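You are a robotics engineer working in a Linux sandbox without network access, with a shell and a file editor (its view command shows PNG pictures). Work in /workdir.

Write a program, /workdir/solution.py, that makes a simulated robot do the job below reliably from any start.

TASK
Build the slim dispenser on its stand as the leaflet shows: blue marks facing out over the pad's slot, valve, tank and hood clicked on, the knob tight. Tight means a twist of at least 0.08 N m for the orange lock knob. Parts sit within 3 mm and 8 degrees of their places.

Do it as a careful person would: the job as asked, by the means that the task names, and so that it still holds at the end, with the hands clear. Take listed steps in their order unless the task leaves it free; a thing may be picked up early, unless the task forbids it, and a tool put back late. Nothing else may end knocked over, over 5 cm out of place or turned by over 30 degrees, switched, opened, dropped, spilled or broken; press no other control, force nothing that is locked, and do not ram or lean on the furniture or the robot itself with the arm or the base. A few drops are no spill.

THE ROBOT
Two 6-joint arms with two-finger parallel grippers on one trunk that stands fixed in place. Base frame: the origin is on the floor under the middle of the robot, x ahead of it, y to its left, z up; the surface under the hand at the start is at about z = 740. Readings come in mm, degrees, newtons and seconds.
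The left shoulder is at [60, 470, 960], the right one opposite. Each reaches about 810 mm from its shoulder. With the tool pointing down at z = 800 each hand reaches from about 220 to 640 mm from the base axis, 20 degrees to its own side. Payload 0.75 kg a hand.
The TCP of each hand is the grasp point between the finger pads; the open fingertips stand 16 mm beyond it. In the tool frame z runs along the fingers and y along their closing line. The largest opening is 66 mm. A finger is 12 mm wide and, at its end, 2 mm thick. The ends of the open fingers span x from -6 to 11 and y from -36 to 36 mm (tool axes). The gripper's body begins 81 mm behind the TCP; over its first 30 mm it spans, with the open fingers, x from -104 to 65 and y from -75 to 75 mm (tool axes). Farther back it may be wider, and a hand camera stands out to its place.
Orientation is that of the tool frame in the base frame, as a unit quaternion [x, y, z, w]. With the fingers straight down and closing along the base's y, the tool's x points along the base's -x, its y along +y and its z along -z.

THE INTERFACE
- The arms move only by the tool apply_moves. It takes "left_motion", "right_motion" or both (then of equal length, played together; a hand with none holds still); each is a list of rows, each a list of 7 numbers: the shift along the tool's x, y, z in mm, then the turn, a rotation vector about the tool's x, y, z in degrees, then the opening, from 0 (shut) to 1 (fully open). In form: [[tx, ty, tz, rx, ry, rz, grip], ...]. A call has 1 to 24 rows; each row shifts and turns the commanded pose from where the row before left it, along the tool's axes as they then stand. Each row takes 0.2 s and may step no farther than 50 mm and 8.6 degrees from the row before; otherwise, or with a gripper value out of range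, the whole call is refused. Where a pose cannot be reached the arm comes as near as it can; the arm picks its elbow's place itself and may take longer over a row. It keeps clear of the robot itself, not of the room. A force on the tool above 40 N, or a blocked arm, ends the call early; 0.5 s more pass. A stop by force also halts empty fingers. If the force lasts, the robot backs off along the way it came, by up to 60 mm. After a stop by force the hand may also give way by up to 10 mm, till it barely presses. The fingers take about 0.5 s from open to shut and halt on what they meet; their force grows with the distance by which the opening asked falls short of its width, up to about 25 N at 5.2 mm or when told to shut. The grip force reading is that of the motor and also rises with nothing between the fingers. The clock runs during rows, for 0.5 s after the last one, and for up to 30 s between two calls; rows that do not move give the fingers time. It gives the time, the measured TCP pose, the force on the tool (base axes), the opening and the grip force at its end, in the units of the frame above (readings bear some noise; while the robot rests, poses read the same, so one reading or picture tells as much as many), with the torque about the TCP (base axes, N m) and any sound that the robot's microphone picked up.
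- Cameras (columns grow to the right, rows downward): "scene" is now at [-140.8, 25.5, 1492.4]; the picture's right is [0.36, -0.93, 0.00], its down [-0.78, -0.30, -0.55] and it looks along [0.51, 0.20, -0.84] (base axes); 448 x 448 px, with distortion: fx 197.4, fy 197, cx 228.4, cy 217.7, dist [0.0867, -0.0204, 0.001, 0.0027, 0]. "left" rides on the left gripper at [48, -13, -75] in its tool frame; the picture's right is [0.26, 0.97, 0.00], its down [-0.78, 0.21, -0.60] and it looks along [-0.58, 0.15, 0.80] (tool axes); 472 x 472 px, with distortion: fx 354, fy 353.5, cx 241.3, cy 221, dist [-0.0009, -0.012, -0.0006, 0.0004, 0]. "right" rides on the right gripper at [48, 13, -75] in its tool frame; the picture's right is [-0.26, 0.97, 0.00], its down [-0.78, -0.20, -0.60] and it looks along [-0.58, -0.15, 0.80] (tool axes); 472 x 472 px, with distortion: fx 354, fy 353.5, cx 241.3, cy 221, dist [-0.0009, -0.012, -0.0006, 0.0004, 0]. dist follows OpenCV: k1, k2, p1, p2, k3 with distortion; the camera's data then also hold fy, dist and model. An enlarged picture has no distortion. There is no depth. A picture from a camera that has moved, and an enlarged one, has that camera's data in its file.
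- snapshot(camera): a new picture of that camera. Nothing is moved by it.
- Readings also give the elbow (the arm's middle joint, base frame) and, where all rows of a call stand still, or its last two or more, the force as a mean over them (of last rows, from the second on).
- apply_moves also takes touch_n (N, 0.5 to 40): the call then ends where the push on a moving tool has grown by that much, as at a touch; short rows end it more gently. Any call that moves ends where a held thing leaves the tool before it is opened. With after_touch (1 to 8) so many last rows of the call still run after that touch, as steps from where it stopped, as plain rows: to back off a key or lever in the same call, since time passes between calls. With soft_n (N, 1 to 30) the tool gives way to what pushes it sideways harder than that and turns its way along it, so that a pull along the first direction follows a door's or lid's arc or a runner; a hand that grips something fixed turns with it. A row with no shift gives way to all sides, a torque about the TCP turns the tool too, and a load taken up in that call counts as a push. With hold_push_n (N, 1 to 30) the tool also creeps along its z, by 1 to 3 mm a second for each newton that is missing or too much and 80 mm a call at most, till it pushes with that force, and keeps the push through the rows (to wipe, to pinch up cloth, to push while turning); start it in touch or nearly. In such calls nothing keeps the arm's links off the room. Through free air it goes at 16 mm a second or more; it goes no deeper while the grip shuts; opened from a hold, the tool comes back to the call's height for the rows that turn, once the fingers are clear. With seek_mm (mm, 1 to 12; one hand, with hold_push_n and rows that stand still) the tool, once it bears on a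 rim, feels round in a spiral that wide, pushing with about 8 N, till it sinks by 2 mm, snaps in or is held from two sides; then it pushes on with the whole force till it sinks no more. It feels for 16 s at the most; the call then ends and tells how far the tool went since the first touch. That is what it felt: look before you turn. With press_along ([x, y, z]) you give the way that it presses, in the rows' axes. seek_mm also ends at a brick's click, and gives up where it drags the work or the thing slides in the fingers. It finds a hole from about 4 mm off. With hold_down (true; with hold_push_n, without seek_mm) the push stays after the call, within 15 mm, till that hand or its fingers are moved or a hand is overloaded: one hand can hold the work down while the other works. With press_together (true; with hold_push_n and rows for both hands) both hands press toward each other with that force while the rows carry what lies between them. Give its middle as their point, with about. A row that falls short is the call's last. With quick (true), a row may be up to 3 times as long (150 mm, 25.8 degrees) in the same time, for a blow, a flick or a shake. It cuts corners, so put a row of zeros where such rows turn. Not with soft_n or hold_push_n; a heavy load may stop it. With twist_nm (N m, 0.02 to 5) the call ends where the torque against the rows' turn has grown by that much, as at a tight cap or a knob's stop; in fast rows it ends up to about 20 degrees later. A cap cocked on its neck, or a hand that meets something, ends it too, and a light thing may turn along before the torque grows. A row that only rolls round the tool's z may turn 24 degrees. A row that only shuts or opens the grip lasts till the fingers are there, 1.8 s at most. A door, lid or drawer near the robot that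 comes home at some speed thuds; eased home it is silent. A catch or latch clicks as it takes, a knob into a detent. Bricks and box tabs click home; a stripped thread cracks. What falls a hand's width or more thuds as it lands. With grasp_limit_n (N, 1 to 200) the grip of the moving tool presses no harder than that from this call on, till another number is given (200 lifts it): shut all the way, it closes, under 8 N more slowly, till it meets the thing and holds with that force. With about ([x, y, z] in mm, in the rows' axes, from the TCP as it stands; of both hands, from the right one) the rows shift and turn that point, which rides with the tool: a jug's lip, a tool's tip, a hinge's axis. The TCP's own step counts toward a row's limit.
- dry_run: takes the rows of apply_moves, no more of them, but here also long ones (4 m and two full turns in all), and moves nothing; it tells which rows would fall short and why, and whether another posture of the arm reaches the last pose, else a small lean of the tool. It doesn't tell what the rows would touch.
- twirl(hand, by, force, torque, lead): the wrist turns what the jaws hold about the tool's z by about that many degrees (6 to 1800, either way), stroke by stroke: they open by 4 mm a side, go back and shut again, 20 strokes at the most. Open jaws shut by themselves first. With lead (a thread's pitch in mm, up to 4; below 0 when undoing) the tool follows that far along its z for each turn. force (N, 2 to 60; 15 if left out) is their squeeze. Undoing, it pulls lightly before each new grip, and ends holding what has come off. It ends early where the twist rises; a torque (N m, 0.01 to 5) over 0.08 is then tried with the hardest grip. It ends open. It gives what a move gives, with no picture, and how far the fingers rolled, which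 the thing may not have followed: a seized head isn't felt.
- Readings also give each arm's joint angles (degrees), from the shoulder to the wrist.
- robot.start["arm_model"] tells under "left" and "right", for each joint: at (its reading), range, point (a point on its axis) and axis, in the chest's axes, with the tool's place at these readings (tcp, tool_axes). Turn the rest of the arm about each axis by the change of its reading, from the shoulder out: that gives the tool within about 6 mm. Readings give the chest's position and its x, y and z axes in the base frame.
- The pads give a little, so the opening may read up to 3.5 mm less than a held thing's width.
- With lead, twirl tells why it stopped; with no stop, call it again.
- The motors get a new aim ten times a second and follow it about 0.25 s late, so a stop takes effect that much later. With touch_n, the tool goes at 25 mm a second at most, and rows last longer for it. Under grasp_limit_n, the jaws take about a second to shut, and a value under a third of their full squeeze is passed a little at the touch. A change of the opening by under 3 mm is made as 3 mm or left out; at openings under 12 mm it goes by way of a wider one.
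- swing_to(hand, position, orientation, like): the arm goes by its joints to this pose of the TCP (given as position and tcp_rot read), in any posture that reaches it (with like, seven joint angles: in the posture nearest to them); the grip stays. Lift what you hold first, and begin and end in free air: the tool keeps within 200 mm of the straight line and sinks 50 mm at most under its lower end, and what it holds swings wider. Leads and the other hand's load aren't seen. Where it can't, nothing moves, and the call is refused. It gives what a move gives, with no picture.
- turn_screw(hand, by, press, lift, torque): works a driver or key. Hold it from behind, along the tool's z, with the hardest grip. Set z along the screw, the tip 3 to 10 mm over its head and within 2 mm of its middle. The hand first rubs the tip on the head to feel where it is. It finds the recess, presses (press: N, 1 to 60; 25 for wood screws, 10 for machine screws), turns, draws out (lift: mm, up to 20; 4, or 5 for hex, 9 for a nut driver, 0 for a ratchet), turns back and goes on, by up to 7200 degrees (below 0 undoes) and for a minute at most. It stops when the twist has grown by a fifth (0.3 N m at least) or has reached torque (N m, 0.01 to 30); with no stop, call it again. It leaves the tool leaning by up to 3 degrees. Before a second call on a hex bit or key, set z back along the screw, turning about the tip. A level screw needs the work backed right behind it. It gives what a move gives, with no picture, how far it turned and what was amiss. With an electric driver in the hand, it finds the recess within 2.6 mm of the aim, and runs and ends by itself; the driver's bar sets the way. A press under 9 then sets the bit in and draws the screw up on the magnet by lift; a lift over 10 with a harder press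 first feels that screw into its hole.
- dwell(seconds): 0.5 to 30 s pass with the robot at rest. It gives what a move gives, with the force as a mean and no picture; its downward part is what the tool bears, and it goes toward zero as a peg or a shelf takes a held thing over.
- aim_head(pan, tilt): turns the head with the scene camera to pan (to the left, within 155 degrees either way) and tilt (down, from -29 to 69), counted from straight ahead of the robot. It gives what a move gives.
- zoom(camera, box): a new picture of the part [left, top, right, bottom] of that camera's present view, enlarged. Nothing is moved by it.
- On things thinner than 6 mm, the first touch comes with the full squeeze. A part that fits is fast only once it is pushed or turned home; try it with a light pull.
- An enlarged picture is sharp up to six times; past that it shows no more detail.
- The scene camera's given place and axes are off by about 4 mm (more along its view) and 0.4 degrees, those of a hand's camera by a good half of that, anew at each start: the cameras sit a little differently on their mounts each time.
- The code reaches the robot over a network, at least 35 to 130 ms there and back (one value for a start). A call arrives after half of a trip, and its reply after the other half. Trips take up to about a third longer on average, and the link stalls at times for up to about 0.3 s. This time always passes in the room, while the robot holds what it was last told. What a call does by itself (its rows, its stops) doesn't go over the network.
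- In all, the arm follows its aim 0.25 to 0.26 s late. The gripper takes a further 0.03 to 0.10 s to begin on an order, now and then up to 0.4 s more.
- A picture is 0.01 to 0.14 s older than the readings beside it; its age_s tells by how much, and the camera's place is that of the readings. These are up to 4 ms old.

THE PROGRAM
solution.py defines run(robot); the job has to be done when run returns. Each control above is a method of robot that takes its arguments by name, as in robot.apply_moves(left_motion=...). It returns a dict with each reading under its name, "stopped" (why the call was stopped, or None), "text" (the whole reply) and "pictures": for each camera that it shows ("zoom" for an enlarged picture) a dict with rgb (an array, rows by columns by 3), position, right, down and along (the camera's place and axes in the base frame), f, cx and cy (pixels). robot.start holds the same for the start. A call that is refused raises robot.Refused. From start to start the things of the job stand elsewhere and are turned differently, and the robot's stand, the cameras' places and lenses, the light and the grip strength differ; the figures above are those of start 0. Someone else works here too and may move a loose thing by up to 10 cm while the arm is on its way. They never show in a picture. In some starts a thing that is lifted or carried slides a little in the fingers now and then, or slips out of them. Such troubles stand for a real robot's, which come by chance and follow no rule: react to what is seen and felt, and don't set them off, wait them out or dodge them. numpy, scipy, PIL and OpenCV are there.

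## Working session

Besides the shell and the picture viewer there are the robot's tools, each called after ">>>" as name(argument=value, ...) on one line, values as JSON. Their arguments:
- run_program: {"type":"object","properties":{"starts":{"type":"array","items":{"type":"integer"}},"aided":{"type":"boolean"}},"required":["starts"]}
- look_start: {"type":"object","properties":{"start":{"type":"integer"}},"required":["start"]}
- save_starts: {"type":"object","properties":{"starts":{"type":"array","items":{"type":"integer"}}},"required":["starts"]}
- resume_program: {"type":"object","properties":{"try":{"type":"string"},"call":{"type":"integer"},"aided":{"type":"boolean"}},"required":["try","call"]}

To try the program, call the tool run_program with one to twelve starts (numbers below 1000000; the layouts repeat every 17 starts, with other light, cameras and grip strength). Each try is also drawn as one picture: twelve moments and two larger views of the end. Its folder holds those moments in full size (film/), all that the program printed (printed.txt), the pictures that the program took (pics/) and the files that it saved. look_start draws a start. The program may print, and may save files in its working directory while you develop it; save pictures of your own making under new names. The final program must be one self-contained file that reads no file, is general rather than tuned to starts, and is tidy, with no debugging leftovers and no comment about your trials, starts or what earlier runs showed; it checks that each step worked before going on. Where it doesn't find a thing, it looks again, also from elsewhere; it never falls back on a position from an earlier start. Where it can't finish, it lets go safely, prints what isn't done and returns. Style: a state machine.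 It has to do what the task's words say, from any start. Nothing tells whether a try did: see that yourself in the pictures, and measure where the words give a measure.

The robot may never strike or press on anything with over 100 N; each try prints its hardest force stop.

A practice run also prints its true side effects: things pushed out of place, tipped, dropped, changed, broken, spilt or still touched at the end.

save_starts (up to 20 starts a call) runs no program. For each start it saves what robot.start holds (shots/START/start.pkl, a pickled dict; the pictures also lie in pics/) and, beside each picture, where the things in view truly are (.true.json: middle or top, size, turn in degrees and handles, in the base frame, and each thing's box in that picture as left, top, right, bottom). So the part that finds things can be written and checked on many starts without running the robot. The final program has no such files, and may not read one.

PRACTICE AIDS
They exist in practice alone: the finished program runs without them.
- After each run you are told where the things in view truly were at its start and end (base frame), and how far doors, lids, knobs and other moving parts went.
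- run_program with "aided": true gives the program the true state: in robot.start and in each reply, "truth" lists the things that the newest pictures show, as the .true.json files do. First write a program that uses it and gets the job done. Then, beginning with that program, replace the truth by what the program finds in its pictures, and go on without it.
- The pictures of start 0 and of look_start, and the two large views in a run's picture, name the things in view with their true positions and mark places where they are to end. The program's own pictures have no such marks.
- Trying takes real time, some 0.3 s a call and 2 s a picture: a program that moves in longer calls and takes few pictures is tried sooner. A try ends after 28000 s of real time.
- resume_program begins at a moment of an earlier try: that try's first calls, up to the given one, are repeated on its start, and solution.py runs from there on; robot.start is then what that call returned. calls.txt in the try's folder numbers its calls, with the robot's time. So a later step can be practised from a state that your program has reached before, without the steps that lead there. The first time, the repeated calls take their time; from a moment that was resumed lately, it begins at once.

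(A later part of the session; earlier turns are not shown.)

```bash
cd /workdir && cat src/b_things.py src/h_world.py
```

```text
# --------------------------------------------------------------------------- the things of the job

TABLE = 740.0


class Kind:
    """What a thing looks like and the room it takes. `turns` lists the turns about z that leave it the same
    (None: all of them) and `tilts` the ways it can come to lie: the first `usual` ones are the likeliest, and it may
    be put down in those that `steady` numbers. `seat` is its place in the stand's frame."""

    def __init__(self, skins, solids, turns=(0,), tilts=((0, 0),), usual=1, steady=(), main=None, seat=np.eye(4)):
        self.skins, self.shape, self.solids, self.turns, self.seat = skins, Shape(skins), solids, turns, seat
        self.usual, self.main = usual, main or skins[0][1]
        self.rests = [self.resting(tilt) for tilt in tilts]
        self.steady = [self.rests[i] for i in steady]
        self.surface = np.concatenate([solid.surface(8.0) for solid in solids])

    def resting(self, tilt):
        """Its pose over the point beneath its middle, when it lies on a level top with that tilt."""
        T = spin(*tilt)
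        return shift(*-apply(T, self.shape.middle)[:2], -apply(T, self.shape.points)[:, 2].min()) @ T


def dot(radius, z, paint, at=(0, 0)):
    return lathe([(radius, z + 0.05), (0, z + 0.05)], paint, at, 16)


def on_front(skin, x, z):
    """Moves a flat mark onto the face that looks along -x."""
    return moved(skin, shift(x - 0.05, 0, z) @ spin(y=-90))


STAND = Kind(
    [prism([(55, 50, 0), (55, 50, 3.8), (0, 0, 3.8)], 'steel', (5, 0)),
     prism([(10.3, 21.6, 3.8), (10.3, 21.6, 30)], 'steel', (22.5, 0)),
     block(40.4, 28, 30, 36, 'dark', (-7.6, 0)),
     prism([(29.7, 24.75, 36), (29.7, 24.75, 42), (27.7, 22.75, 45), (26.55, 21.6, 45), (26.55, 21.6, 36)], 'dark'),
     lathe([(12, 36), (12, 50), (7.5, 50), (6, 48.4), (6, 30)], 'dark'),
     prism([(6.5, 21.6, 36), (6.5, 21.6, 52), (5, 20.1, 52), (3.4, 19.4, 40.8), (3.4, 19.4, 36)], 'dark', (-41.6, 0))]
    + [dot(4, 3.8, 'steel', (5 + x, y)) for x in (-45, 45) for y in (-40, 40)],
    [Solid((55, 50), 0, 4, (5, 0)), Solid((11, 22), 4, 30, (22.5, 0)), Solid((40.5, 28), 30, 36, (-7.5, 0)),
     Solid((30, 25), 36, 45), Solid(12, 36, 50), Solid((6.5, 21.6), 36, 52, (-41.6, 0))], main='dark')

RACK = Kind(
    [block(25, 75, 0, 34, 'brown'), dot(3.8, 34.3, 'steel', (18, -68)), dot(3.8, 34.3, 'steel', (-18, 68))]
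    + [dot(6.2, 34, 'dark', (0, y)) for y in (-50, 0, 50)],
    [Solid((25, 75), 0, 34)], turns=(0, 180))

HOLDER = Kind(
    [block(20, 35, 0, 4, 'brown'), block(11.5, 27, 4, 20.6, 'brown')],
    [Solid((20, 35), 0, 4), Solid((11.5, 27), 0, 21)], turns=(0, 180))

PANEL = shift(-21.5, 0, 134.5) @ spin(y=-60)
LEAFLET = Kind(
    [moved(prism([(150, 210, 0), (0, 0, 0)], 'white'), PANEL)],
    [Solid((151, 210), -5, 0, placed=PANEL), Solid((97, 210), 0, 4)])

NOZZLE = Kind(
    [lathe([(0, 0), (2, 0), (5.15, 5.6), (5.15, 29), (12, 29), (12, 40), (7.4, 40), (5.9, 38.6), (5.9, 31.8), (0, 31.8)], 'white')],
    [Solid(5.2, 0, 29), Solid(12, 29, 40)], turns=None, tilts=((0, 0), (0, 73.7), (0, 180)), steady=(1,), seat=shift(z=22))

PUMP = Kind(
    [lathe([(0, 0), (3.6, 0), (5.15, 2), (5.15, 8), (14.1, 8), (14.1, 24), (13.5, 24), (13.5, 36), (7.4, 36), (5.9, 34.6),
            (5.9, 27.5), (0, 27.5)], 'blue')],
    [Solid(5.2, 0, 8), Solid(14, 8, 36)], turns=None, tilts=((0, 0), (0, 90), (0, 180)), steady=(1,), seat=shift(z=54))

VALVE = Kind(
    [lathe([(0, 0), (3.6, 0), (5.15, 2), (5.15, 8), (11, 8), (11, 18), (10, 19), (0, 19)], 'red'), dot(3.9, 19, 'dark')],
    [Solid(5.2, 0, 8), Solid(11, 8, 19)], turns=None, tilts=((0, 0), (0, 47), (0, 90), (0, 180)), steady=(1,), seat=shift(z=82.3))

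TANK = Kind(
    [prism([(33, 28, 66), (33, 28, 142), (29.5, 24.4, 142), (29.5, 24.4, 148), (0, 0, 148)], 'white'),
     prism([(0, 0, 63), (29.9, 24.9, 63), (29.9, 24.9, 0), (33, 28, 0), (33, 28, 66)], 'dark'),
     lathe([(21, 148), (21, 151), (16.5, 151), (16.5, 148.1)], 'white'),
     on_front(prism([(71, 15.5, 0), (0, 0, 0)], 'blue'), -33, 71)],
    [Solid((33, 28), 63, 142), Solid((29.5, 24.5), 142, 148), Solid(21, 148, 151.5)]
    + [Solid((1.5, 28), 0, 63, (x, 0)) for x in (-31.5, 31.5)] + [Solid((33, 1.5), 0, 63, (0, y)) for y in (-26.5, 26.5)],
    tilts=((90, 0), (-90, 0), (0, 0), (0, 90), (0, -90), (0, 180)), usual=2, steady=(0, 1, 2), seat=shift(z=36))

PAD = Kind(
    [pillow(6.9, 23, 17, 63, 3.1, 'grey'), block(2.8, 18.5, 0, 17, 'grey'), on_front(dot(12.1, 0, 'blue'), -6.9, 46.3)],
    [Solid((7, 23), 17, 63), Solid((3, 18.5), 0, 17)], tilts=((0, 90), (0, -90), (90, 0), (-90, 0), (0, 180)), steady=(0, 1), seat=shift(-41.6, 0, 36))

STRAINER = Kind(
    [lathe([(0, 0), (13, 0), (15.1, 2), (15.1, 26.2), (20.3, 26.2), (20.3, 37), (12.9, 37), (12.9, 3), (0, 3)], 'yellow')],
    [Solid(15.1, 0, 26), Solid(20.4, 26, 37)], turns=None, tilts=((0, 0), (0, 78), (0, 180)), steady=(0, 1), seat=shift(z=160.6))

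HOOD = Kind(
    [prism([(0, 0, 21), (30, 25, 21), (30, 25, 0), (32.95, 27.9, 0), (32.95, 27.9, 24), (0, 0, 24)], 'dark'),
     lathe([(3.05, 24), (3.05, 32.7), (2, 34), (0, 34)], 'steel', sides=16)],
    [Solid((33, 28), 0, 24), Solid(3, 24, 34)], turns=(0, 180), tilts=((0, 0), (159, 0), (0, 162), (90, 0), (0, 90)), steady=(0, 4), seat=shift(z=178))

KNOB = Kind(
    [lathe([(0, 11), (3.6, 11), (3.6, 0), (13.3, 0), (13.3, 12.4), (11.8, 14), (0, 14)], 'orange')],
    [Solid(13.3, 0, 14)], turns=None, tilts=((0, 0), (0, 90), (0, 180)), steady=(0, 1), seat=shift(z=202))

MARKS = dict(                           # points on the blue marks, which look along -x
    tank=np.array([(-33, y, z) for y in (-13, 13) for z in range(10, 140, 15)]),
    pad=np.array([(-7, y, 46 + z) for y in (-6, 0, 6) for z in (-6, 0, 6)]))
PARTS = dict(nozzle=NOZZLE, pump=PUMP, valve=VALVE, tank=TANK, pad=PAD, strainer=STRAINER, hood=HOOD, knob=KNOB)
FIXTURES = dict(stand=STAND, rack=RACK, holder=HOLDER, leaflet=LEAFLET)
STORED = dict(rack=dict(pump=shift(0, 0, 26), valve=shift(0, -50, 26)), holder=dict(pad=shift(z=4)))

NEIGHBOUR = Kind(                       # the next work place along the bench, in the stand's frame
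    [moved(LEAFLET.skins[0], shift(219, 650)), block(20, 20, 0, 66, 'blue', (-20, 480)), block(70, 60, 0, 135, 'steel', (10, 650))],
    [Solid((151, 230), -60, 5, placed=shift(219, 650) @ PANEL), Solid(22, 0, 66, (-20, 480)), Solid((110, 65), 0, 140, (-10, 650))])


def loaded(fixture):
    """A fixture together with the parts that it holds at first."""
    skins = [moved(skin, T) for name, T in STORED[fixture].items() for skin in PARTS[name].skins]
    return Kind(FIXTURES[fixture].skins + skins, FIXTURES[fixture].solids)

# --------------------------------------------------------------------------- the gripper

WIDEST = 66.0
TIP = np.array([2.9, 0.0, 16.3])        # between the fingertips, in the tool's frame
BODY = [Solid((32, 75), -125, -81), Solid((52, 26), -160, -81, (-52, 0)), Solid((33, 28), -125, -70, (33, 0)),
        Solid((36, 40), -230, -125)]


def finger_ring(width, back):
    """Corners of one finger's cross-section, so many mm behind its tip."""
    inner, outer = width / 2 - 0.08 + 0.102 * min(back, 62), width / 2 + 1.7 + 0.441 * min(back, 55)
    low, high = -2.1 - 0.36 * min(back, 75), 7.9 + 0.197 * back if back <= 55 else 30
    return [(x, y, TIP[2] - back) for x, y in ((high, outer), (low, outer), (low, inner), (high, inner))]


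@lru_cache(16)
def finger_shape(width):
    """Both fingers with their cut-outs; only the edges near the tips are fit for measuring."""
    rings = np.array([finger_ring(width, back) for back in (90, 64, 55, 42, 0, 0)])
    rings[-1] += 0.999 * (rings[-1].mean(0) - rings[-1])
    notch = np.array([(x, width / 2 - 0.13 + 0.102 * back, TIP[2] - back) for x, back in ((5.6, 37.7), (1.75, 17.7), (-5.4, 37.7))])
    notch = np.array([notch, notch + 0.999 * (notch.mean(0) - notch)])
    shape = Shape([(skin, 'dark') for one in (rings, notch) for skin in (one, (one * (1, -1, 1))[:, ::-1])])
    shape.usable &= shape.ends[:, :, 2].max(1) > -10
    return shape


@lru_cache(16)
def gripper_points(width):
    """Points all over the gripper, with the room that each of them needs."""
    rings = np.array([finger_ring(width, back) for back in (0, 4, 9, 15, 22, 30, 38, 46, 55, 64, 76)])
    finger = np.r_[rings, (rings + np.roll(rings, 1, axis=1)) / 2].reshape(-1, 3)
    points = np.concatenate([finger, finger * (1, -1, 1)] + [solid.surface(18.0) for solid in BODY])
    return points, np.minimum(0.5 + 0.1 * (TIP[2] - points[:, 2]), 9.0)


def leaning(tip, azimuth, lean):
    """Tool pose with the fingertips at a point; it leans from straight down toward the azimuth, camera underneath."""
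    return pose(tip, turn([0, 0, azimuth]) @ turn([0, -lean, 0]) @ np.diag([-1.0, 1.0, -1.0])) @ pose(-TIP)


def backed(T, mm):
    return T @ shift(z=-mm)


def raised(T, mm):
    return shift(z=mm) @ T


# --------------------------------------------------------------------------- the bench as the robot knows it

SEEN = 0.45                             # a fit with this score confirms a thing where it was expected
FOUND = 0.55                            # and with this one a thing that was searched for
TRUNK = Solid((200, 700), 0, 835, (-50, 0))


class World:
    def __init__(self, robot):
        self.link, self.belief = Link(robot), Belief()
        self.hands = [Hand(self.link, self.belief, side) for side in ('left', 'right')]
        kinds = dict(FIXTURES, **PARTS, neighbour=NEIGHBOUR)
        self.things = {name: Thing(self.belief, name, kind) for name, kind in kinds.items()}
        self.stand = self.things['stand']
        self.head = self.outline = None

    def other(self, hand):
        return self.hands[hand is self.hands[0]]

    def known(self, without=()):
        return [thing for thing in self.things.values() if thing.found and thing not in without]

    def blockers(self, lens_frame, without=()):
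        return [(thing.shape, thing.pose) for thing in self.known(without)] + [
            blocker for hand in self.hands for blocker in hand.blockers(lens_frame is hand.camera)]

    # ----------------------------------------------------------------------- looking

    def match(self, view, frame, shape, blockers, doubt):
        """The best fit of a shape near to where its frame is believed to be."""
        T, middle = frame.pose, apply(frame.pose, shape.middle)
        cover = 2 * self.belief.between(frame, view.frame, middle)[1] + doubt
        reach, depth = 3 * np.sqrt(np.linalg.eigvalsh(cover[:3, :3])[-1]), np.linalg.norm(middle - view.eye)
        fits = [Fit(view, shape, T, cover, T, blockers, (12, 8, 6, 4, 2, 2))]
        for _, ray in slide(view, shape, T, reach, blockers, 2):
            start = pose(view.eye + ray * depth - middle) @ T
            if np.linalg.norm(np.cross(ray, apply(fits[0].pose, shape.middle) - view.eye)) * view.f / depth > 3:
                fits.append(Fit(view, shape, start, cover, T, blockers, (9, 6, 4, 3, 2, 2)))
        return max(fits, key=lambda fit: fit.likeness * min(1.0, 0.7 + fit.share_seen))

    def observe(self, view, thing):
        """Measures a thing in a view. True where it shows, False where it is missing, None where one can't tell."""
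        blockers = self.blockers(view.frame, [thing])
        trace = Trace(view, thing.shape, thing.pose, blockers)
        if trace.share_seen < 0.15 or len(trace.points) < 15:
            return None
        fit = self.match(view, thing, thing.shape, blockers, spread(0.5, 0.5))
        if fit.likeness < SEEN:
            return False if trace.share_seen > 0.5 else None
        self.belief.absorb(thing, view, thing.shape, fit)
        self.check_mark(view, thing, blockers)
        return True

    def check_mark(self, view, thing, blockers):
        """Turns the idea of a thing round where its blue mark proves to be on the other side."""
        blue = []
        for T in (thing.pose, thing.pose @ spin(z=180)) if thing.name in MARKS else ():
            points = apply(T, MARKS[thing.name])
            uv = view.project(points)[0]
            seen = view.within(uv) & ~blocked(view.eye, points, blockers) & (unit(points[0] - view.eye) @ T[:3, 0] > 0.12)
            blue.append(agreement(view.colours(uv[seen]), 'blue', 1.0).mean() if seen.sum() > 4 else np.nan)
        if blue and (blue[0] < 0.1 or blue[1] > 0.6):
            thing.put(thing.pose @ spin(z=180), spread(2.0, 2.0), thing.parent)

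    def look(self, lens, things, focus=None):
        """Takes a picture of the things, or of the points in focus, and measures each of them in it."""
        for hand in self.hands:
            hand.drift()
        doubt = max(np.linalg.eigvalsh(self.belief.between(t, lens.frame, t.middle)[1][:3, :3])[-1] for t in things)
        view = lens.view(np.concatenate([t.corners for t in things]) if focus is None else focus, 4 + 2.5 * np.sqrt(doubt))
        return [self.observe(view, thing) for thing in things]

    def gauge(self, hand):
        """Finds how the hand's camera sits, from where the fingers show in it."""
        for width in (24, 60):
            hand.arm.set_opening(width)
            shape = finger_shape(hand.width)
            view = hand.lens.view(apply(hand.pose, shape.points[shape.points[:, 2] > -22]), 8)
            fit = self.match(view, hand.tool, shape, (), spread(0.5, 0.5))
            if fit.likeness > SEEN:
                self.belief.absorb(hand.tool, view, shape, fit)

    # ----------------------------------------------------------------------- finding things

    def panorama(self, pan=6):
        """A sharp picture of the whole bench from the head."""
        if self.head is None:
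            self.link.call('aim_head', pan=pan, tilt=48)
            picture = self.link.snapshot('scene')
            frame = Frame(self.belief, camera_of(picture), None, np.diag([3, 3, 6, 0.35, 0.35, 0.35]) ** 2)
            self.head = Lens(self.link, 'scene', picture, frame)
        side = self.head.size // 5 + 1
        corners = [np.array([u, v]) * side + self.head.size // 2 for v in (-1, 0) for u in (-1.5, -0.5, 0.5)]
        return View(joined([self.link.zoom('scene', [*c, *(c + side)]) for c in corners]), self.head.frame)

    def inset(self, places):
        """How far places lie inside this work place's part of the bench."""
        along = np.roll(self.outline, -1, axis=0) - self.outline
        inward = along[:, ::-1] * (-1, 1) / np.linalg.norm(along, axis=1)[:, None]
        inward *= np.sign(np.einsum('ij,ij->i', self.outline.mean(0) - self.outline, inward))[:, None]
        inside = (places[..., :2] @ inward.T - np.einsum('ij,ij->i', self.outline, inward)).min(-1)
        if not self.stand.found:
            return np.minimum(inside, 900 - np.hypot(places[..., 0], places[..., 1]))
        return np.minimum(inside, ((330, 440) - apply(inv(self.stand.pose), places)[..., :2]).min(-1))

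    def vacant(self, place):
        return min(self.inset(place), self.spare(place)) > 0

    def adopt(self, view, thing, fit, shape=None):
        """Starts a thing anew from a fit that a search gave."""
        if fit is None or merit(fit) < FOUND:
            return False
        thing.put(fit.pose, lying_cover(20.0, 15.0))
        self.belief.absorb(thing, view, shape or thing.shape, fit)
        self.check_mark(view, thing, self.blockers(view.frame, [thing]))
        return True

    def seek(self, view, thing, kind=None):
        """Searches a view for a thing on the table, in its usual rest first."""
        kind, blockers = kind or thing.kind, self.blockers(view.frame, [thing])
        fits = hunt(view, kind, kind.rests[:kind.usual], self.vacant, blockers)[:1]
        if not fits or merit(fits[0]) < 0.7:
            fits += hunt(view, kind, kind.rests[kind.usual:], self.vacant, blockers)[:1]
        return self.adopt(view, thing, max(fits, key=merit, default=None), kind.shape)

    def seek_fixtures(self, view):
        if not self.stand.found:
            self.outline = table_outline(view)
            if not self.seek(view, self.stand):
                return
            self.things['neighbour'].put(self.stand.pose, spread(0, 0), self.stand)
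        leaflet = self.things['leaflet']
        if not leaflet.found:
            starts = [self.stand.pose @ shift(200) @ spin(z=yaw) for yaw in range(-15, 16, 5)]
            fit = best_placed(view, leaflet.shape, starts, 130, self.blockers(view.frame), (20, 12, 7, 4, 2))
            if fit and fit.score > 0.3:
                leaflet.put(fit.pose, spread(0, 0), self.stand)
        for name, stored in STORED.items():
            fixture = self.things[name]
            if not fixture.found and self.seek(view, fixture, loaded(name)):
                for part, T in stored.items():
                    self.things[part].put(fixture.pose @ T, spread(0.5, 1.0), fixture)

    def search(self, view, names):
        """Checks these parts in a view and searches it for those that are not where they were."""
        self.seek_fixtures(view)
        parts = sorted((self.things[name] for name in names), key=lambda part: -part.shape.radius)
        for part in parts:
            part.found = part.found and self.observe(view, part) is not False
        for part in parts:
            if self.stand.found and not part.found:
                self.seek(view, part)

    # ----------------------------------------------------------------------- keeping clear

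    def spare(self, points, without=(), needs=0.0):
        """The room that each point has to spare from the things on the bench, counted up to 50 mm."""
        flat = points.reshape(-1, 3)
        least = np.full(len(flat), 50.0) + needs
        for thing in self.known(without):
            near = np.nonzero(np.linalg.norm(flat - thing.middle, axis=1) < thing.shape.radius + least + 5)[0]
            for solid in thing.kind.solids if len(near) else ():
                least[near] = np.minimum(least[near], solid.distance(thing.pose, flat[near]))
        return (least - needs).reshape(points.shape[:-1])

    def clearance(self, hand, q, width, without=(), load=None, other_at=None):
        """Room to spare round an arm in a posture, with a load given as its kind and its pose in the tool's frame."""
        T = hand.at(q)
        points, needs = gripper_points(width)
        centres, radii = hand.spheres(q)
        points, needs = np.r_[apply(T, points), centres[5:12]], np.r_[needs, radii[5:12]]
        if load:
            points, needs = np.r_[points, apply(T @ load[1], load[0].surface)], np.r_[needs, np.zeros(len(load[0].surface))]
        spare = min(self.spare(points, without, needs).min(), (points[:, 2] - needs).min() - TABLE)
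        other = self.other(hand)
        far_centres, far_radii = other.spheres(other.q if other_at is None else other_at)
        apart = (np.linalg.norm(centres[:, None] - far_centres, axis=2) - radii[:, None] - far_radii).min() - 15
        base = apply(T, gripper_points(width)[0]) - hand.chain.shoulder
        own = np.hypot(np.hypot(base[:, 0], base[:, 1]), np.maximum(base[:, 2], 0)).min() - 125
        return min(spare, apart, own, (TRUNK.distance(np.eye(4), points) - needs).min())

    def route(self, hand, goal):
        """Postures that lead to the goal with room to spare, by the shortest of the ways tried."""
        start, held = hand.q, hand.held
        without, load = [held], held and (held.kind, held.local)
        ends = [(hand.at(q)[:3, 3], self.clearance(hand, q, hand.width, without, load)) for q in (start, goal)]

        def passable(a, b):
            shares = np.linspace(0, 1, 2 * len(hand.arm.sweep(a, b, 50.0)) + 1)[1:]
            for share in sorted(shares, key=lambda s: s * 7 % 1):
                q = a + share * (b - a)
                wanted = min([18.0] + [spare - 1.5 + 0.15 * np.linalg.norm(hand.at(q)[:3, 3] - at) for at, spare in ends])
                if self.clearance(hand, q, hand.width, without, load) < wanted:
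                    return False
            return True

        def over(q):
            T = hand.at(q)
            inward = unit((hand.chain.shoulder - T[:3, 3]) * (1, 1, 0))
            lifted = [hand.posture(pose(inward * back + UP * up) @ T) for up in (40, 90, 150, 230, 300) for back in (0, 0.4 * up, up)]
            return [q] + [p for p in lifted if p is not None]

        def length(postures):
            return sum(np.abs((b - a) * (1, 1.5, 1, 0.2, 0.3, 0.1)).sum() for a, b in zip(postures, postures[1:]))

        ways = [[start, a, *via, b, goal] for a in over(start) for b in over(goal) for via in ([], [hand.home])]
        legs = {}
        for way in sorted(ways, key=length):
            pairs = [(a, b) for a, b in zip(way, way[1:]) if a is not b]
            for a, b in sorted(pairs, key=lambda pair: (legs.get((id(pair[0]), id(pair[1])), True), length(pair))):
                if (id(a), id(b)) not in legs:
                    legs[id(a), id(b)] = passable(a, b)
                if not legs[id(a), id(b)]:
                    break
            else:
                return [b for _, b in pairs]
        raise Setback('no clear way for the %s arm' % hand.side)

    def travel(self, hand, T):
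        goal = hand.posture(T)
        if goal is None:
            raise Setback('a pose lies out of reach')
        hand.swing(self.route(hand, goal))

    def park(self, hand):
        if np.abs(hand.q - hand.home).max() > 8:
            hand.swing(self.route(hand, hand.home))
```

```bash
cd /workdir && cat src/i_plan.py; cat hook.py mk.sh x5.py st.sh kn.sh lg.sh
```

```text
# --------------------------------------------------------------------------- choosing hands, grips and places

STANDOFF = 80.0                         # how far back from a grip the hand takes its first look
LIFT = 35.0
REGRIP = 4.0                            # the price of putting a part down and taking it anew
HOLDS = dict(                           # the width between the fingers, and from where to where along the part's z
    nozzle=(24, 29, 40), pump=(28, 13, 36), valve=(22, 8, 19), tank=(56, 112, 142), pad=(46, 38, 61),
    strainer=(40.6, 26, 37), hood=(56, 4, 24), knob=(26.6, 0.5, 14))
PASSING = dict(                         # how far above its seat a part clears all that it goes into or over
    nozzle=29, pump=8, valve=8, tank=66, pad=16, strainer=26, hood=20, knob=10)


class Grip:
    """The tool's pose in a part's frame."""

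    def __init__(self, T, width, cost=0.0):
        self.pose, self.width, self.cost, self.opening = T, width, cost, min(width + 18, WIDEST)


@lru_cache
def grips(name):
    """The grips on a part, leaving out those that its symmetry repeats. The tank is as broad as the jaws open, so
    lying flat it is taken by the step under its neck or by the wall at its open end."""
    kind, (width, low, high) = PARTS[name], HOLDS[name]
    found = []
    for lean in np.outer((0, 15, 25, 35, 45, 55, 70, 90, 110, 125, 135, 145, 155, 180), (1, -1)).flat[1:-1]:
        sine, cosine = np.sin(np.radians(lean)), np.cos(np.radians(lean))
        z = (low + high) / 2 - max((high - low) / 2 - 1.3 - 5 * abs(sine), 0) * np.clip(2 * cosine, -1, 1)
        found.append(Grip(leaning((2 * sine, 0, z), 0, lean), width))
        if kind is TANK and abs(lean) <= 70:
            found.append(Grip(leaning((0, -8 * sine, 143 + 5 * abs(sine)), 90, lean), 59, 1.0))
        if kind is TANK and abs(lean) >= 125:
            found += [Grip(leaning((x, 16 * sine, 14 * cosine ** 2 + 2), 90, lean), 3, 1.0) for x in (-31.5, 31.5)]
    if kind.turns == (0,):
        found += [Grip(spin(z=180) @ grip.pose, grip.width, grip.cost) for grip in found]
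    return [grip for grip in found if min(
        solid.distance(np.eye(4), apply(grip.pose, gripper_points(grip.opening)[0])).min() for solid in kind.solids) > 0.3]


def alike(kind, T):
    """The poses that look the same as T, as far as they can be gripped."""
    turns = kind.turns or heading(-T[2]) + np.arange(0, 360, 15 if abs(T[2, 2]) > 0.95 else 180)
    return np.array([T @ spin(z=a) for a in turns])


class Move:
    """A hand takes a part with a grip and brings it to a goal, which is its seat or a place on the table."""

    def __init__(self, cost, part, hand, grip, goal, seats):
        self.cost, self.part, self.hand, self.grip, self.goal, self.seats = cost, part, hand, grip, goal, seats
        self.start = part.pose


class Planner:
    """Finds the cheapest chain of moves that brings a part to its seat, by way of the table where need be.

    Place 0 is where the part is, place 1 its seat and the others lie on the table. Each place has a row for each of
    the poses that look alike there, and `prices` holds what it costs a hand to be at a row with a grip. The prices
    are varied after setbacks, so that another way gets its turn. With `shun`, the first move has to end on the table
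    and well away from that point."""

    def __init__(self, world, part, setbacks=0, without=(), shun=None):
        self.world, self.part, self.without, self.shun = world, part, [part, *without], shun
        holder = next((hand for hand in world.hands if hand.held is part), None)
        self.grips = grips(part.name) + ([Grip(inv(part.local), holder.held_width + 1.5)] if holder else [])
        self.whims = np.random.default_rng(setbacks).random((2, 1, len(self.grips))) * min(0.7 * max(setbacks - 1, 0), 3)
        self.rows, self.places = np.zeros((0, 4, 4)), np.zeros(0, int)
        self.prices, self.checked = np.zeros((2, 0, len(self.grips))), set()
        self.add((part.pose[None] if holder else alike(part.kind, part.pose))[None], LIFT)
        self.add(alike(part.kind, world.stand.pose @ part.kind.seat)[None], PASSING[part.name] + 20)
        if holder:
            self.prices[:, 0] = np.inf
            self.prices[world.hands.index(holder), 0, -1] = 0
            self.checked.add((world.hands.index(holder), 0, len(self.grips) - 1))

    def add(self, poses, lift, crowding=0.0):
        """Adds places, each given as its rows."""
        rows = poses.reshape(-1, 4, 4)
        tools = rows[:, None] @ np.array([grip.pose for grip in self.grips])
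        lean = np.degrees(np.arccos(np.clip(-tools[..., 2, 2], -1, 1))) * np.where(tools[..., 2, 0] < 0.01, 1, -1)
        base = (np.minimum(abs(lean - 25), abs(lean + 25) + 20) / 40) ** 2 + [grip.cost for grip in self.grips]
        base += np.repeat(np.ones(len(poses)) * crowding, poses.shape[1])[:, None]
        usable = (abs(lean) < 75) & (abs(tools[..., 2, 1]) < 0.45)
        usable &= (tools[..., 2, :3] @ BODY_SHAPE.points.T).min(-1) + tools[..., 2, 3] > TABLE + 8
        prices, T = np.full((2, *base.shape), np.inf), tools[usable]
        for i, hand in enumerate(self.world.hands):
            prices[i][usable] = base[usable] + hand.strain(T) + hand.strain(backed(T, STANDOFF)) / 2 + hand.strain(raised(T, lift)) / 2
        first = self.places[-1] + 1 if len(self.places) else 0
        self.places = np.r_[self.places, first + np.repeat(np.arange(len(poses)), poses.shape[1])]
        self.rows, self.prices = np.r_[self.rows, rows], np.concatenate([self.prices, prices + self.whims], 1)

    def add_table(self):
        world, kind = self.world, self.part.kind
        spots = apply(world.stand.pose, list(product(range(-200, 161, 30), range(-300, 401, 35), [2])))
        spots = spots[np.minimum(world.inset(spots), world.spare(spots, self.without)) > 25]
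        box = np.array(list(product(*np.linspace(kind.shape.low, kind.shape.high, 3).T)))
        for rest in kind.steady:
            upright = abs(rest[2, 2]) > 0.99
            span = 360 if not upright else 360 // len(kind.turns) if kind.turns else 1
            turned = np.array([alike(kind, spin(z=yaw) @ rest) for yaw in range(0, span, 15)])
            outline = spots[:, None, None] + np.array([apply(T, box) * (1, 1, 0) for T in turned[:, 0]])
            room = np.minimum(world.inset(outline) + 10, world.spare(outline, self.without)).min(-1)
            poses = np.array([shift(x, y, TABLE) for x, y, _ in spots])[:, None, None] @ turned
            self.add(poses[room > 14], LIFT, (np.maximum(50 - room[room > 14], 0) / 25) ** 2)

    def tightness(self, i, row, k):
        """The price of the room that a hand has at a row, coming and going with its fingers open."""
        hand, grip = self.world.hands[i], self.grips[k]
        T, spares = self.rows[row] @ grip.pose, []
        opening = min(grip.width + 12, WIDEST) if self.places[row] else grip.opening
        for P in [backed(T, back) for back in (0, 10, 30, 55, STANDOFF)] + [raised(T, LIFT)]:
            q = hand.posture(P)
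            spares.append(-1 if q is None else self.world.clearance(hand, q, opening, self.without, None, self.world.other(hand).home))
            if spares[-1] < 0:
                return np.inf
        return 2 * (max(8 - min(spares[1:]), 0) / 8) ** 2

    def chain(self):
        """The cheapest chain at present prices: its cost, and the hand, row and grip at which each move starts and ends."""
        starts = np.searchsorted(self.places, np.arange(self.places[-1] + 1))
        value = np.full(len(starts), np.inf)
        for _ in range(4):
            value[:2] = np.inf, 0
            arriving = self.prices + value[self.places, None]
            leaving = self.prices + arriving.min(1, keepdims=True)
            value = REGRIP + np.minimum.reduceat(leaving.min((0, 2)), starts)
        steps, place, cost = [], 0, None
        while place != 1 and len(steps) < 8:
            ends = arriving
            if place == 0 and self.shun is not None:
                near = (self.places == 1) | (np.linalg.norm(self.rows[:, :2, 3] - self.shun[:2], axis=1) < 140)
                ends = np.where(near[:, None], np.inf, arriving)
            rows = np.nonzero(self.places == place)[0]
            total = self.prices[:, rows] + ends.min(1, keepdims=True)
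            i, row, k = np.unravel_index(total.argmin(), total.shape)
            cost = total.min() if cost is None else cost
            if cost == np.inf:
                break
            steps += [(i, rows[row], k), (i, ends[i, :, k].argmin(), k)]
            place = self.places[steps[-1][1]]
        return cost, steps

    def solved(self):
        """The cheapest chain whose every step has had its room checked."""
        for _ in range(400):
            cost, steps = self.chain()
            unchecked = set(steps) - self.checked
            if not unchecked:
                return cost, steps
            for step in unchecked:
                self.prices[step] += self.tightness(*step)
            self.checked |= unchecked
        return np.inf, []

    def first_move(self):
        cost, steps = self.solved()
        if cost > REGRIP + 2:
            self.add_table()
            cost, steps = self.solved()
        if not steps:
            return None
        (i, start, k), (_, end, _) = steps[:2]
        grip = self.grips[k]
        turned = inv(self.part.pose) @ self.rows[start]
        return Move(cost, self.part, self.world.hands[i], Grip(turned @ grip.pose, grip.width),
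                    inv(self.world.stand.pose) @ self.rows[end] @ inv(turned), self.places[end] == 1)


def cheapest(options, surcharge):
    """The best of the pairs of price and option, once a costly surcharge is added to those that could still win."""
    best = np.inf, None
    for cost, option in sorted(options, key=lambda pair: pair[0]):
        if cost >= best[0] - 0.1:
            break
        best = min(best, (cost + surcharge(option), option), key=lambda pair: pair[0])
    return best


def vantage(world, hand, points, across=np.zeros(3), without=(), leans=(30, 45, 58), distances=(170, 230, 300, 380)):
    """A pose from which the hand's camera sees the points, as far as can be at right angles to `across`."""
    centre, mount = points.mean(0), hand.camera.local
    sight = unit(mount[:3, 2] - 0.33 * mount[:3, 1])
    blockers = [(thing.shape, thing.pose) for thing in world.known(without)] + world.other(hand).blockers(False)
    options = []
    for azimuth in heading(centre - hand.chain.shoulder) + np.arange(-90, 91, 15):
        for lean in leans:
            for distance in distances:
                T = leaning((0, 0, 0), azimuth, lean)
                way = T[:3, :3] @ sight
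                T[:3, 3] = centre - way * distance - T[:3, :3] @ mount[:3, 3]
                options.append((hand.strain(T) + distance / 200 + 2 * (way @ across) ** 2 + way[2] ** 2, T))

    def surcharge(T):
        if world.clearance(hand, hand.posture(T), WIDEST) < 20:
            return np.inf
        return 8 * blocked(apply(T, mount[:3, 3]), points, blockers).mean()

    return cheapest(options, surcharge)[1]


def widest_arc(world, part, point, opening):
    """The hand that can circle farthest round an upright with its fingertips at a point on it, and its poses on the
    way, clockwise and relative to that point. The less the tool leans, the truer it runs."""
    options = []
    for hand, lean in product(world.hands, (0, 15, 25, 35, 45)):
        def easy(T):
            T = pose(point) @ T
            return (hand.strain(T) < 2.5 and hand.posture(backed(T, 45)) is not None
                    and world.clearance(hand, hand.posture(raised(T, 10)), opening, [part], None, world.other(hand).home) > 2)

        ahead = heading(point - hand.chain.shoulder)
        left, right = (list(takewhile(easy, (leaning((0, 0, 0), ahead + side * a, lean) for a in range(0, 91, 5)))) for side in (1, -1))
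        if left:
            options.append((5 * len(left + right) - 1.5 * lean, hand, left[:0:-1] + right))
    if not options:
        raise Setback('no hand can get at the top of the %s' % part.name)
    return max(options, key=lambda option: option[0])[1:]


# ---- development hook
import time as _time, os as _os, traceback as _tb
from PIL import Image as _Image
np.set_printoptions(suppress=True, precision=1, linewidth=200)
_LOG = open('log.txt', 'w'); _N = [0]; _B = [None]; _SH = []; _SB = []
def log(*a):
    print(*a, file=_LOG, flush=True)
def _rel(th):
    w = _B[0].world
    if th.name not in PARTS or not w.stand.found: return ''
    E = inv(w.stand.pose @ th.kind.seat) @ th.pose
    s = f' seat{E[:3,3]} {turn_of(E)}' if np.linalg.norm(E[:3, 3]) < 100 else f' at{th.middle}'
    if isinstance(th.parent, Frame) and any(th.parent is h.tool for h in w.hands) and _B[0].move:
        G = th.local @ _B[0].move.grip.pose
        s += f' inhand{apply(G, TIP) - TIP} {turn_of(G)}'
    return s
_match = World.match
def _m(self, view, frame, shape, blockers, doubt):
    T0 = frame.pose; fit = _match(self, view, frame, shape, blockers, doubt)
    view.items = getattr(view, 'items', []) + [(shape, fit.pose, blockers, fit.likeness)]
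    view.note = f'{getattr(frame, "name", "fingers")} s={fit.likeness:.2f} p={fit.paint:.2f} v={fit.share_seen:.2f} d={change(shape, T0, fit.pose)}'
    if not hasattr(frame, 'name'): log('     ', view.note)
    return fit
World.match = _m
_obs = World.observe
def _o(self, view, th):
    view.note = th.name; r = _obs(self, view, th); log('     ', getattr(view, 'n', ''), r, view.note, _rel(th)); return r
World.observe = _o
def _flush():
    while _SH:
        view = _SH.pop(0); sc = 1.0 if view.size[0] < 600 else 0.7
        im = cv2.resize(np.clip(255 * (view.rgb / 255.) ** 0.75, 0, 255).astype(np.uint8), None, fx=sc, fy=sc)
        for uv, score in getattr(view, 'dots', []):
            for u, v in (uv + .5) * sc - .5: cv2.circle(im, (int(u * 16), int(v * 16)), 9, (0, 255, 0) if score > SEEN else (255, 0, 255), -1, cv2.LINE_AA, 4)
        if view.who != 'scene': im = np.ascontiguousarray(im[::-1, ::-1])
        cv2.putText(im, f'{view.n} {view.who[0]} {view.state}', (4, 16), 0, .55, (255, 255, 0), 1, cv2.LINE_AA)
        _Image.fromarray(im).save(f'v{view.n:03d}.jpg', quality=88)
_m2 = World.match
def _m3(self, view, frame, shape, blockers, doubt):
    fit = _m2(self, view, frame, shape, blockers, doubt)
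    view.dots = getattr(view, 'dots', []) + [(Trace(view, shape, fit.pose, blockers, 5.0).uv, fit.likeness)]
    return fit
World.match = _m3
_adopt = World.adopt
def _ad(self, view, thing, fit, *a):
    if fit: view.dots = getattr(view, 'dots', []) + [(Trace(view, thing.shape, fit.pose, (), 5.0).uv, merit(fit) - FOUND + SEEN)]
    r = _adopt(self, view, thing, fit, *a); log('      seek', thing.name, r, fit and (round(merit(fit), 2), apply(fit.pose, thing.shape.middle), fit.pose[:3, 2])); return r
World.adopt = _ad
def _tag(view, who):
    _flush(); _N[0] += 1; view.n, view.who, view.state = _N[0], who, _B[0].now; _SH.append(view); return view
_view = Lens.view
Lens.view = lambda self, *a, **k: _tag(_view(self, *a, **k), self.name)
_pano = World.panorama
World.panorama = lambda self, *a, **k: _tag(_pano(self, *a, **k), 'scene')
_call = Link.call; _C = [0]
def _c(self, control, **k):
    r = _call(self, control, **k); _C[0] += 1
    side = 'left' if 'left_motion' in k else 'right' if 'right_motion' in k else None
    if side:
        arm = next(h.arm for h in _B[0].world.hands if h.side == side)
        snd = [l for l in r['text'].split('\n') if l.startswith(('sound', 'heard')) or 'click' in l or 'thud' in l or 'crack' in l]
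        log(f"  t{r['t']:.0f} {side[0]}{len(k[side + '_motion'])} at{arm.read[:3,3]} lag{twist_between(arm.read, arm.aim)} F{arm.force} w{arm.width}", f'M{arm.reading("moment")[2]:.2f}' if _B[0].now == 'stroke' else '', {a: b for a, b in k.items() if 'motion' not in a} or '', r['stopped'] or '', *snd)
    return r
Link.call = _c
def _wrap(name):
    f = getattr(Builder, name)
    def g(self):
        self.now = name; m = self.move
        log(name.upper(), *((m.part.name, m.hand.side, m.grip.width, round(angle((m.start @ m.grip.pose)[:3,2], -UP)), round(m.cost, 1), 'seat' if m.seats else f'aside{m.goal[:3,3]}') if m and name in ('approach', 'align', 'set_down') else (self.part.name, np.array(self.offset()), self.link.snaps, self.link.pops) if name in ('stroke', 'press', 'verify', 'release', 'insert', 'click') else ()), f'cpu{_time.process_time():.0f}')
        try: return f(self)
        except (Setback, self.refusal) as e: log('SETBACK', e); _SB.append(f'{name}:{str(e)[:60]}'); raise
    g.__name__ = name
    setattr(Builder, name, g)
for _n in [n for n in 'wake survey scout plan approach grasp lift carry align insert click wind stroke set_down release verify press recover'.split() if hasattr(Builder, n)]: _wrap(_n)
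import pickle as _pk
_REC = []; _Z = [0]
_zoom = Link.zoom
def _z(self, *a): _Z[0] += 1; return _zoom(self, *a)
Link.zoom = _z
_m4 = World.match
def _m5(self, view, frame, shape, blockers, doubt):
    fit = _m4(self, view, frame, shape, blockers, doubt)
    if getattr(view, 'who', 'scene') != 'scene' and hasattr(frame, 'name'):
        names = {id(t.shape): n for n, t in self.things.items()}; names[id(BODY_SHAPE)] = 'BODY'; names[id(LIMB_SHAPE)] = 'LIMB'
        names.update({id(finger_shape(h.width)): h.width for h in self.hands})
        _REC.append(dict(z=_Z[0] - 1, n=view.n, name=frame.name, camera=view.camera, T=fit.pose, like=fit.likeness, seen=fit.share_seen, state=view.state, blockers=[(names[id(s)], T) for s, T in blockers]))
    return fit
World.match = _m5
def run(robot):
    b = _B[0] = Builder(robot); b.now = ''
    try: main(b)
    except Exception as e: log(_tb.format_exc()); print('EXC', repr(e)[:200])
    if _SB: print('SETBACKS', *_SB, sep=' | ')
    _flush(); _pk.dump(_REC, open('fits.pkl', 'wb'))
def main(b): b.run()

class _Stop(BaseException): pass
def until(b, name, part):
    f = getattr(Builder, name)
    def g(self):
        if self.todo[0] == part and (name != 'release' or self.move.seats): raise _Stop
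        return f(self)
    setattr(Builder, name, g)
    try: b.run()
    except _Stop: pass
    setattr(Builder, name, f)
_cm = World.check_mark
def _cm2(self, view, th, bl):
    T = th.pose; _cm(self, view, th, bl)
    if gap(T, th.pose)[1] > 90: log('      FLIPPED', th.name)
World.check_mark = _cm2
#!/bin/bash
# mk.sh [extra files]: builds solution.py with the development hook
cat src/*.py hook.py "$@" > solution.py && python -m py_compile solution.py
def main(b):
    b.todo=['tank','hood','knob']; b.unheard=1
    b.run()
#!/bin/bash
# st.sh run: the sequence of states in one line
for r in runs/$1*; do echo -n "$r: "; grep "^\(APPROACH\|ALIGN\|SET_DOWN\|SETBACK\|SCOUT\|RECOVER\|Trace\)\|FLIPPED" $r/log.txt | sed 's/ cpu.*//; s/aside.*/aside/; s/APPROACH/A/; s/ALIGN [a-z]*/=>/; s/SET_DOWN [a-z]*/v/; s/left/L/; s/right/R/; s/ seat//' | cut -c1-70 | tr '\n' ';'; echo; done
#!/bin/bash
# kn.sh run: the knob's strokes, one item each (height, pops, twist, width)
for r in runs/$1*; do echo "$r"; awk '/^INSERT knob/{f=1} f' $r/log.txt | python -c "
import sys,re
for l in sys.stdin:
    m=re.match(r'(STROKE|PRESS|VERIFY|RELEASE) knob \[(.*)\] (\d+) (\d+)',l)
    if m: a=m[2].split(); print(f'| {m[1][0] if m[1][0]!=\"S\" else \"\"}{a[1]}'+(f'/{a[0]}/{a[2]}' if m[1][0]!='S' else ''),end=' ')
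    m=re.search(r' [lr](\d+) at.* w([\d.]+) M(\S+) (.*)',l)
    if m and float(m[2])<35 and int(m[1])>1: print('m'+m[3][-2:],'F' if 'twist' in m[4] else '','STOP' if 'stopped' in m[4] else '',end='')
    if 'heard' in l: print('<'+l.split('heard: ')[1].strip()+'>',end='')
    if l.startswith('SETBACK'): print('!!'+l[8:50].strip(),end='')
print()" | sed 's/  */ /g' | cut -c1-${W:-1500}; done
#!/bin/bash
# lg.sh [run] from to : part of the newest log between two patterns
r=$(ls -d runs/${R}* | tail -1)
awk "/$1/{f=1} f{print} f&&/${2:-ZZZ}/&&n++>=${3:-0}{exit}" $r/log.txt | grep -v "${X:-ZZZZ}" | sed 's/  */ /g; s/\[ /[/g' | cut -c1-${W:-170}
```

```bash
cd /workdir && ls runs | tail -5; ./kn.sh 031; r=$(ls -d runs/031*); grep -n "heard" $r/log.txt | cut -c1-220; ls $r | grep -v "^v"; tail -5 $r/printed.txt | cut -c1-600
```

```text
027_start9
028_start9
029_start9
030_start9
031_start9
runs/031_start9
<pop>| R6.3/0.7/0.1 | V6.3/0.7/0.1 | 7.9 m04 <pop>| 7.6 m08 | 7.5 m07 | 7.1 m00 | 6.7 m06 | 6.4 m01 | 6. m08 | 5.7 m06 | 5.3 m08 | 5. m07 | 4.7 m06 | 4.4 m04 | 4.1 m08 | 3.6 m02 | 3.3 m06 | 3.2 m08 | 3. m07 | 2.8 m05 | 2.5 m09 | 2.3 m09 | 2.3 m09 | 2. m10 | 1.8 m10 | 1.9 m09 | 2. m11 F STOP| 2.1 m05 | 2.4 m08 | 2.6 m11 | 2.3 m09 | 2.1 m07 | 1.8 m08 | 1.7 m09 | 1.7 m09 | 1.6 m07 | 1.7 m02 STOP| 1.7 m13 | 1.7 m09 | 1.6 m11 | 1.5 m11 | 1.8 m07 | 1.9 m10 | 1.9 m06 | 1.6 m08 | 2. m07 | 2.1 m08 | 2.4 m10 | 2.1 m13 | 2.3 m11 | 1.8 m06 | 1.8 m04 F STOP!!the knob does not get tight| 1.5 m23 F m22 F | 0.8 m08 F STOP| V0.7/0.6/0.8 !!the knob is not home| P1.8/1.6/0.9 | V2.1/1.4/1.9 !!the knob is not home| P2.2/1.1/2.1 | V2.2/1.5/1.9 !!the knob is not home| P2.5/1.7/2.1 | V1.8/1.7/1.4 !!the knob is not home| R3.4/2.9/1.9 | V3.4/2.9/1.9 !!the knob is not on its seat!!no hand can take the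 knob!!no hand can take the knob!!no hand can take the knob!!no hand can take the knob
75:  t70 r4 at[460.3  24.  924.2] lag[ -7.8 -13.7 -52.8  -5.8   1.5   1.1] F[ 2.   3.3 20.7] w58.2    heard: snap
175:  t134 l4 at[462.1  40.5 938.6] lag[-11.4   4.8 -42.9   2.4   4.5   0.6] F[-2.6  4.5 22.1] w54.8    heard: snap
252:  t188 l1 at[468.9  48.1 975.2] lag[ 0.2  2.1 -7.7  0.7  0.2 -0.2] F[-1.7  0.1  4. ] w25.8    heard: pop
287:  t217 l24 at[472.7  41.9 976.9] lag[ 1.6  0.5  0.8 -0.2 -0.2 -0.3] F[-5.3  3.7 -0.8] w26.6 M0.04   heard: pop
calls.txt
film
film.png
fits.pkl
log.txt
pics
printed.txt
solution.py
Not fitted: knob; no hand can take the knob.
SETBACKS | stroke:the knob does not get tight | verify:the knob is not home | verify:the knob is not home | verify:the knob is not home | verify:the knob is not home | verify:the knob is not on its seat | plan:no hand can take the knob | plan:no hand can take the knob | plan:no hand can take the knob | plan:no hand can take the knob
```

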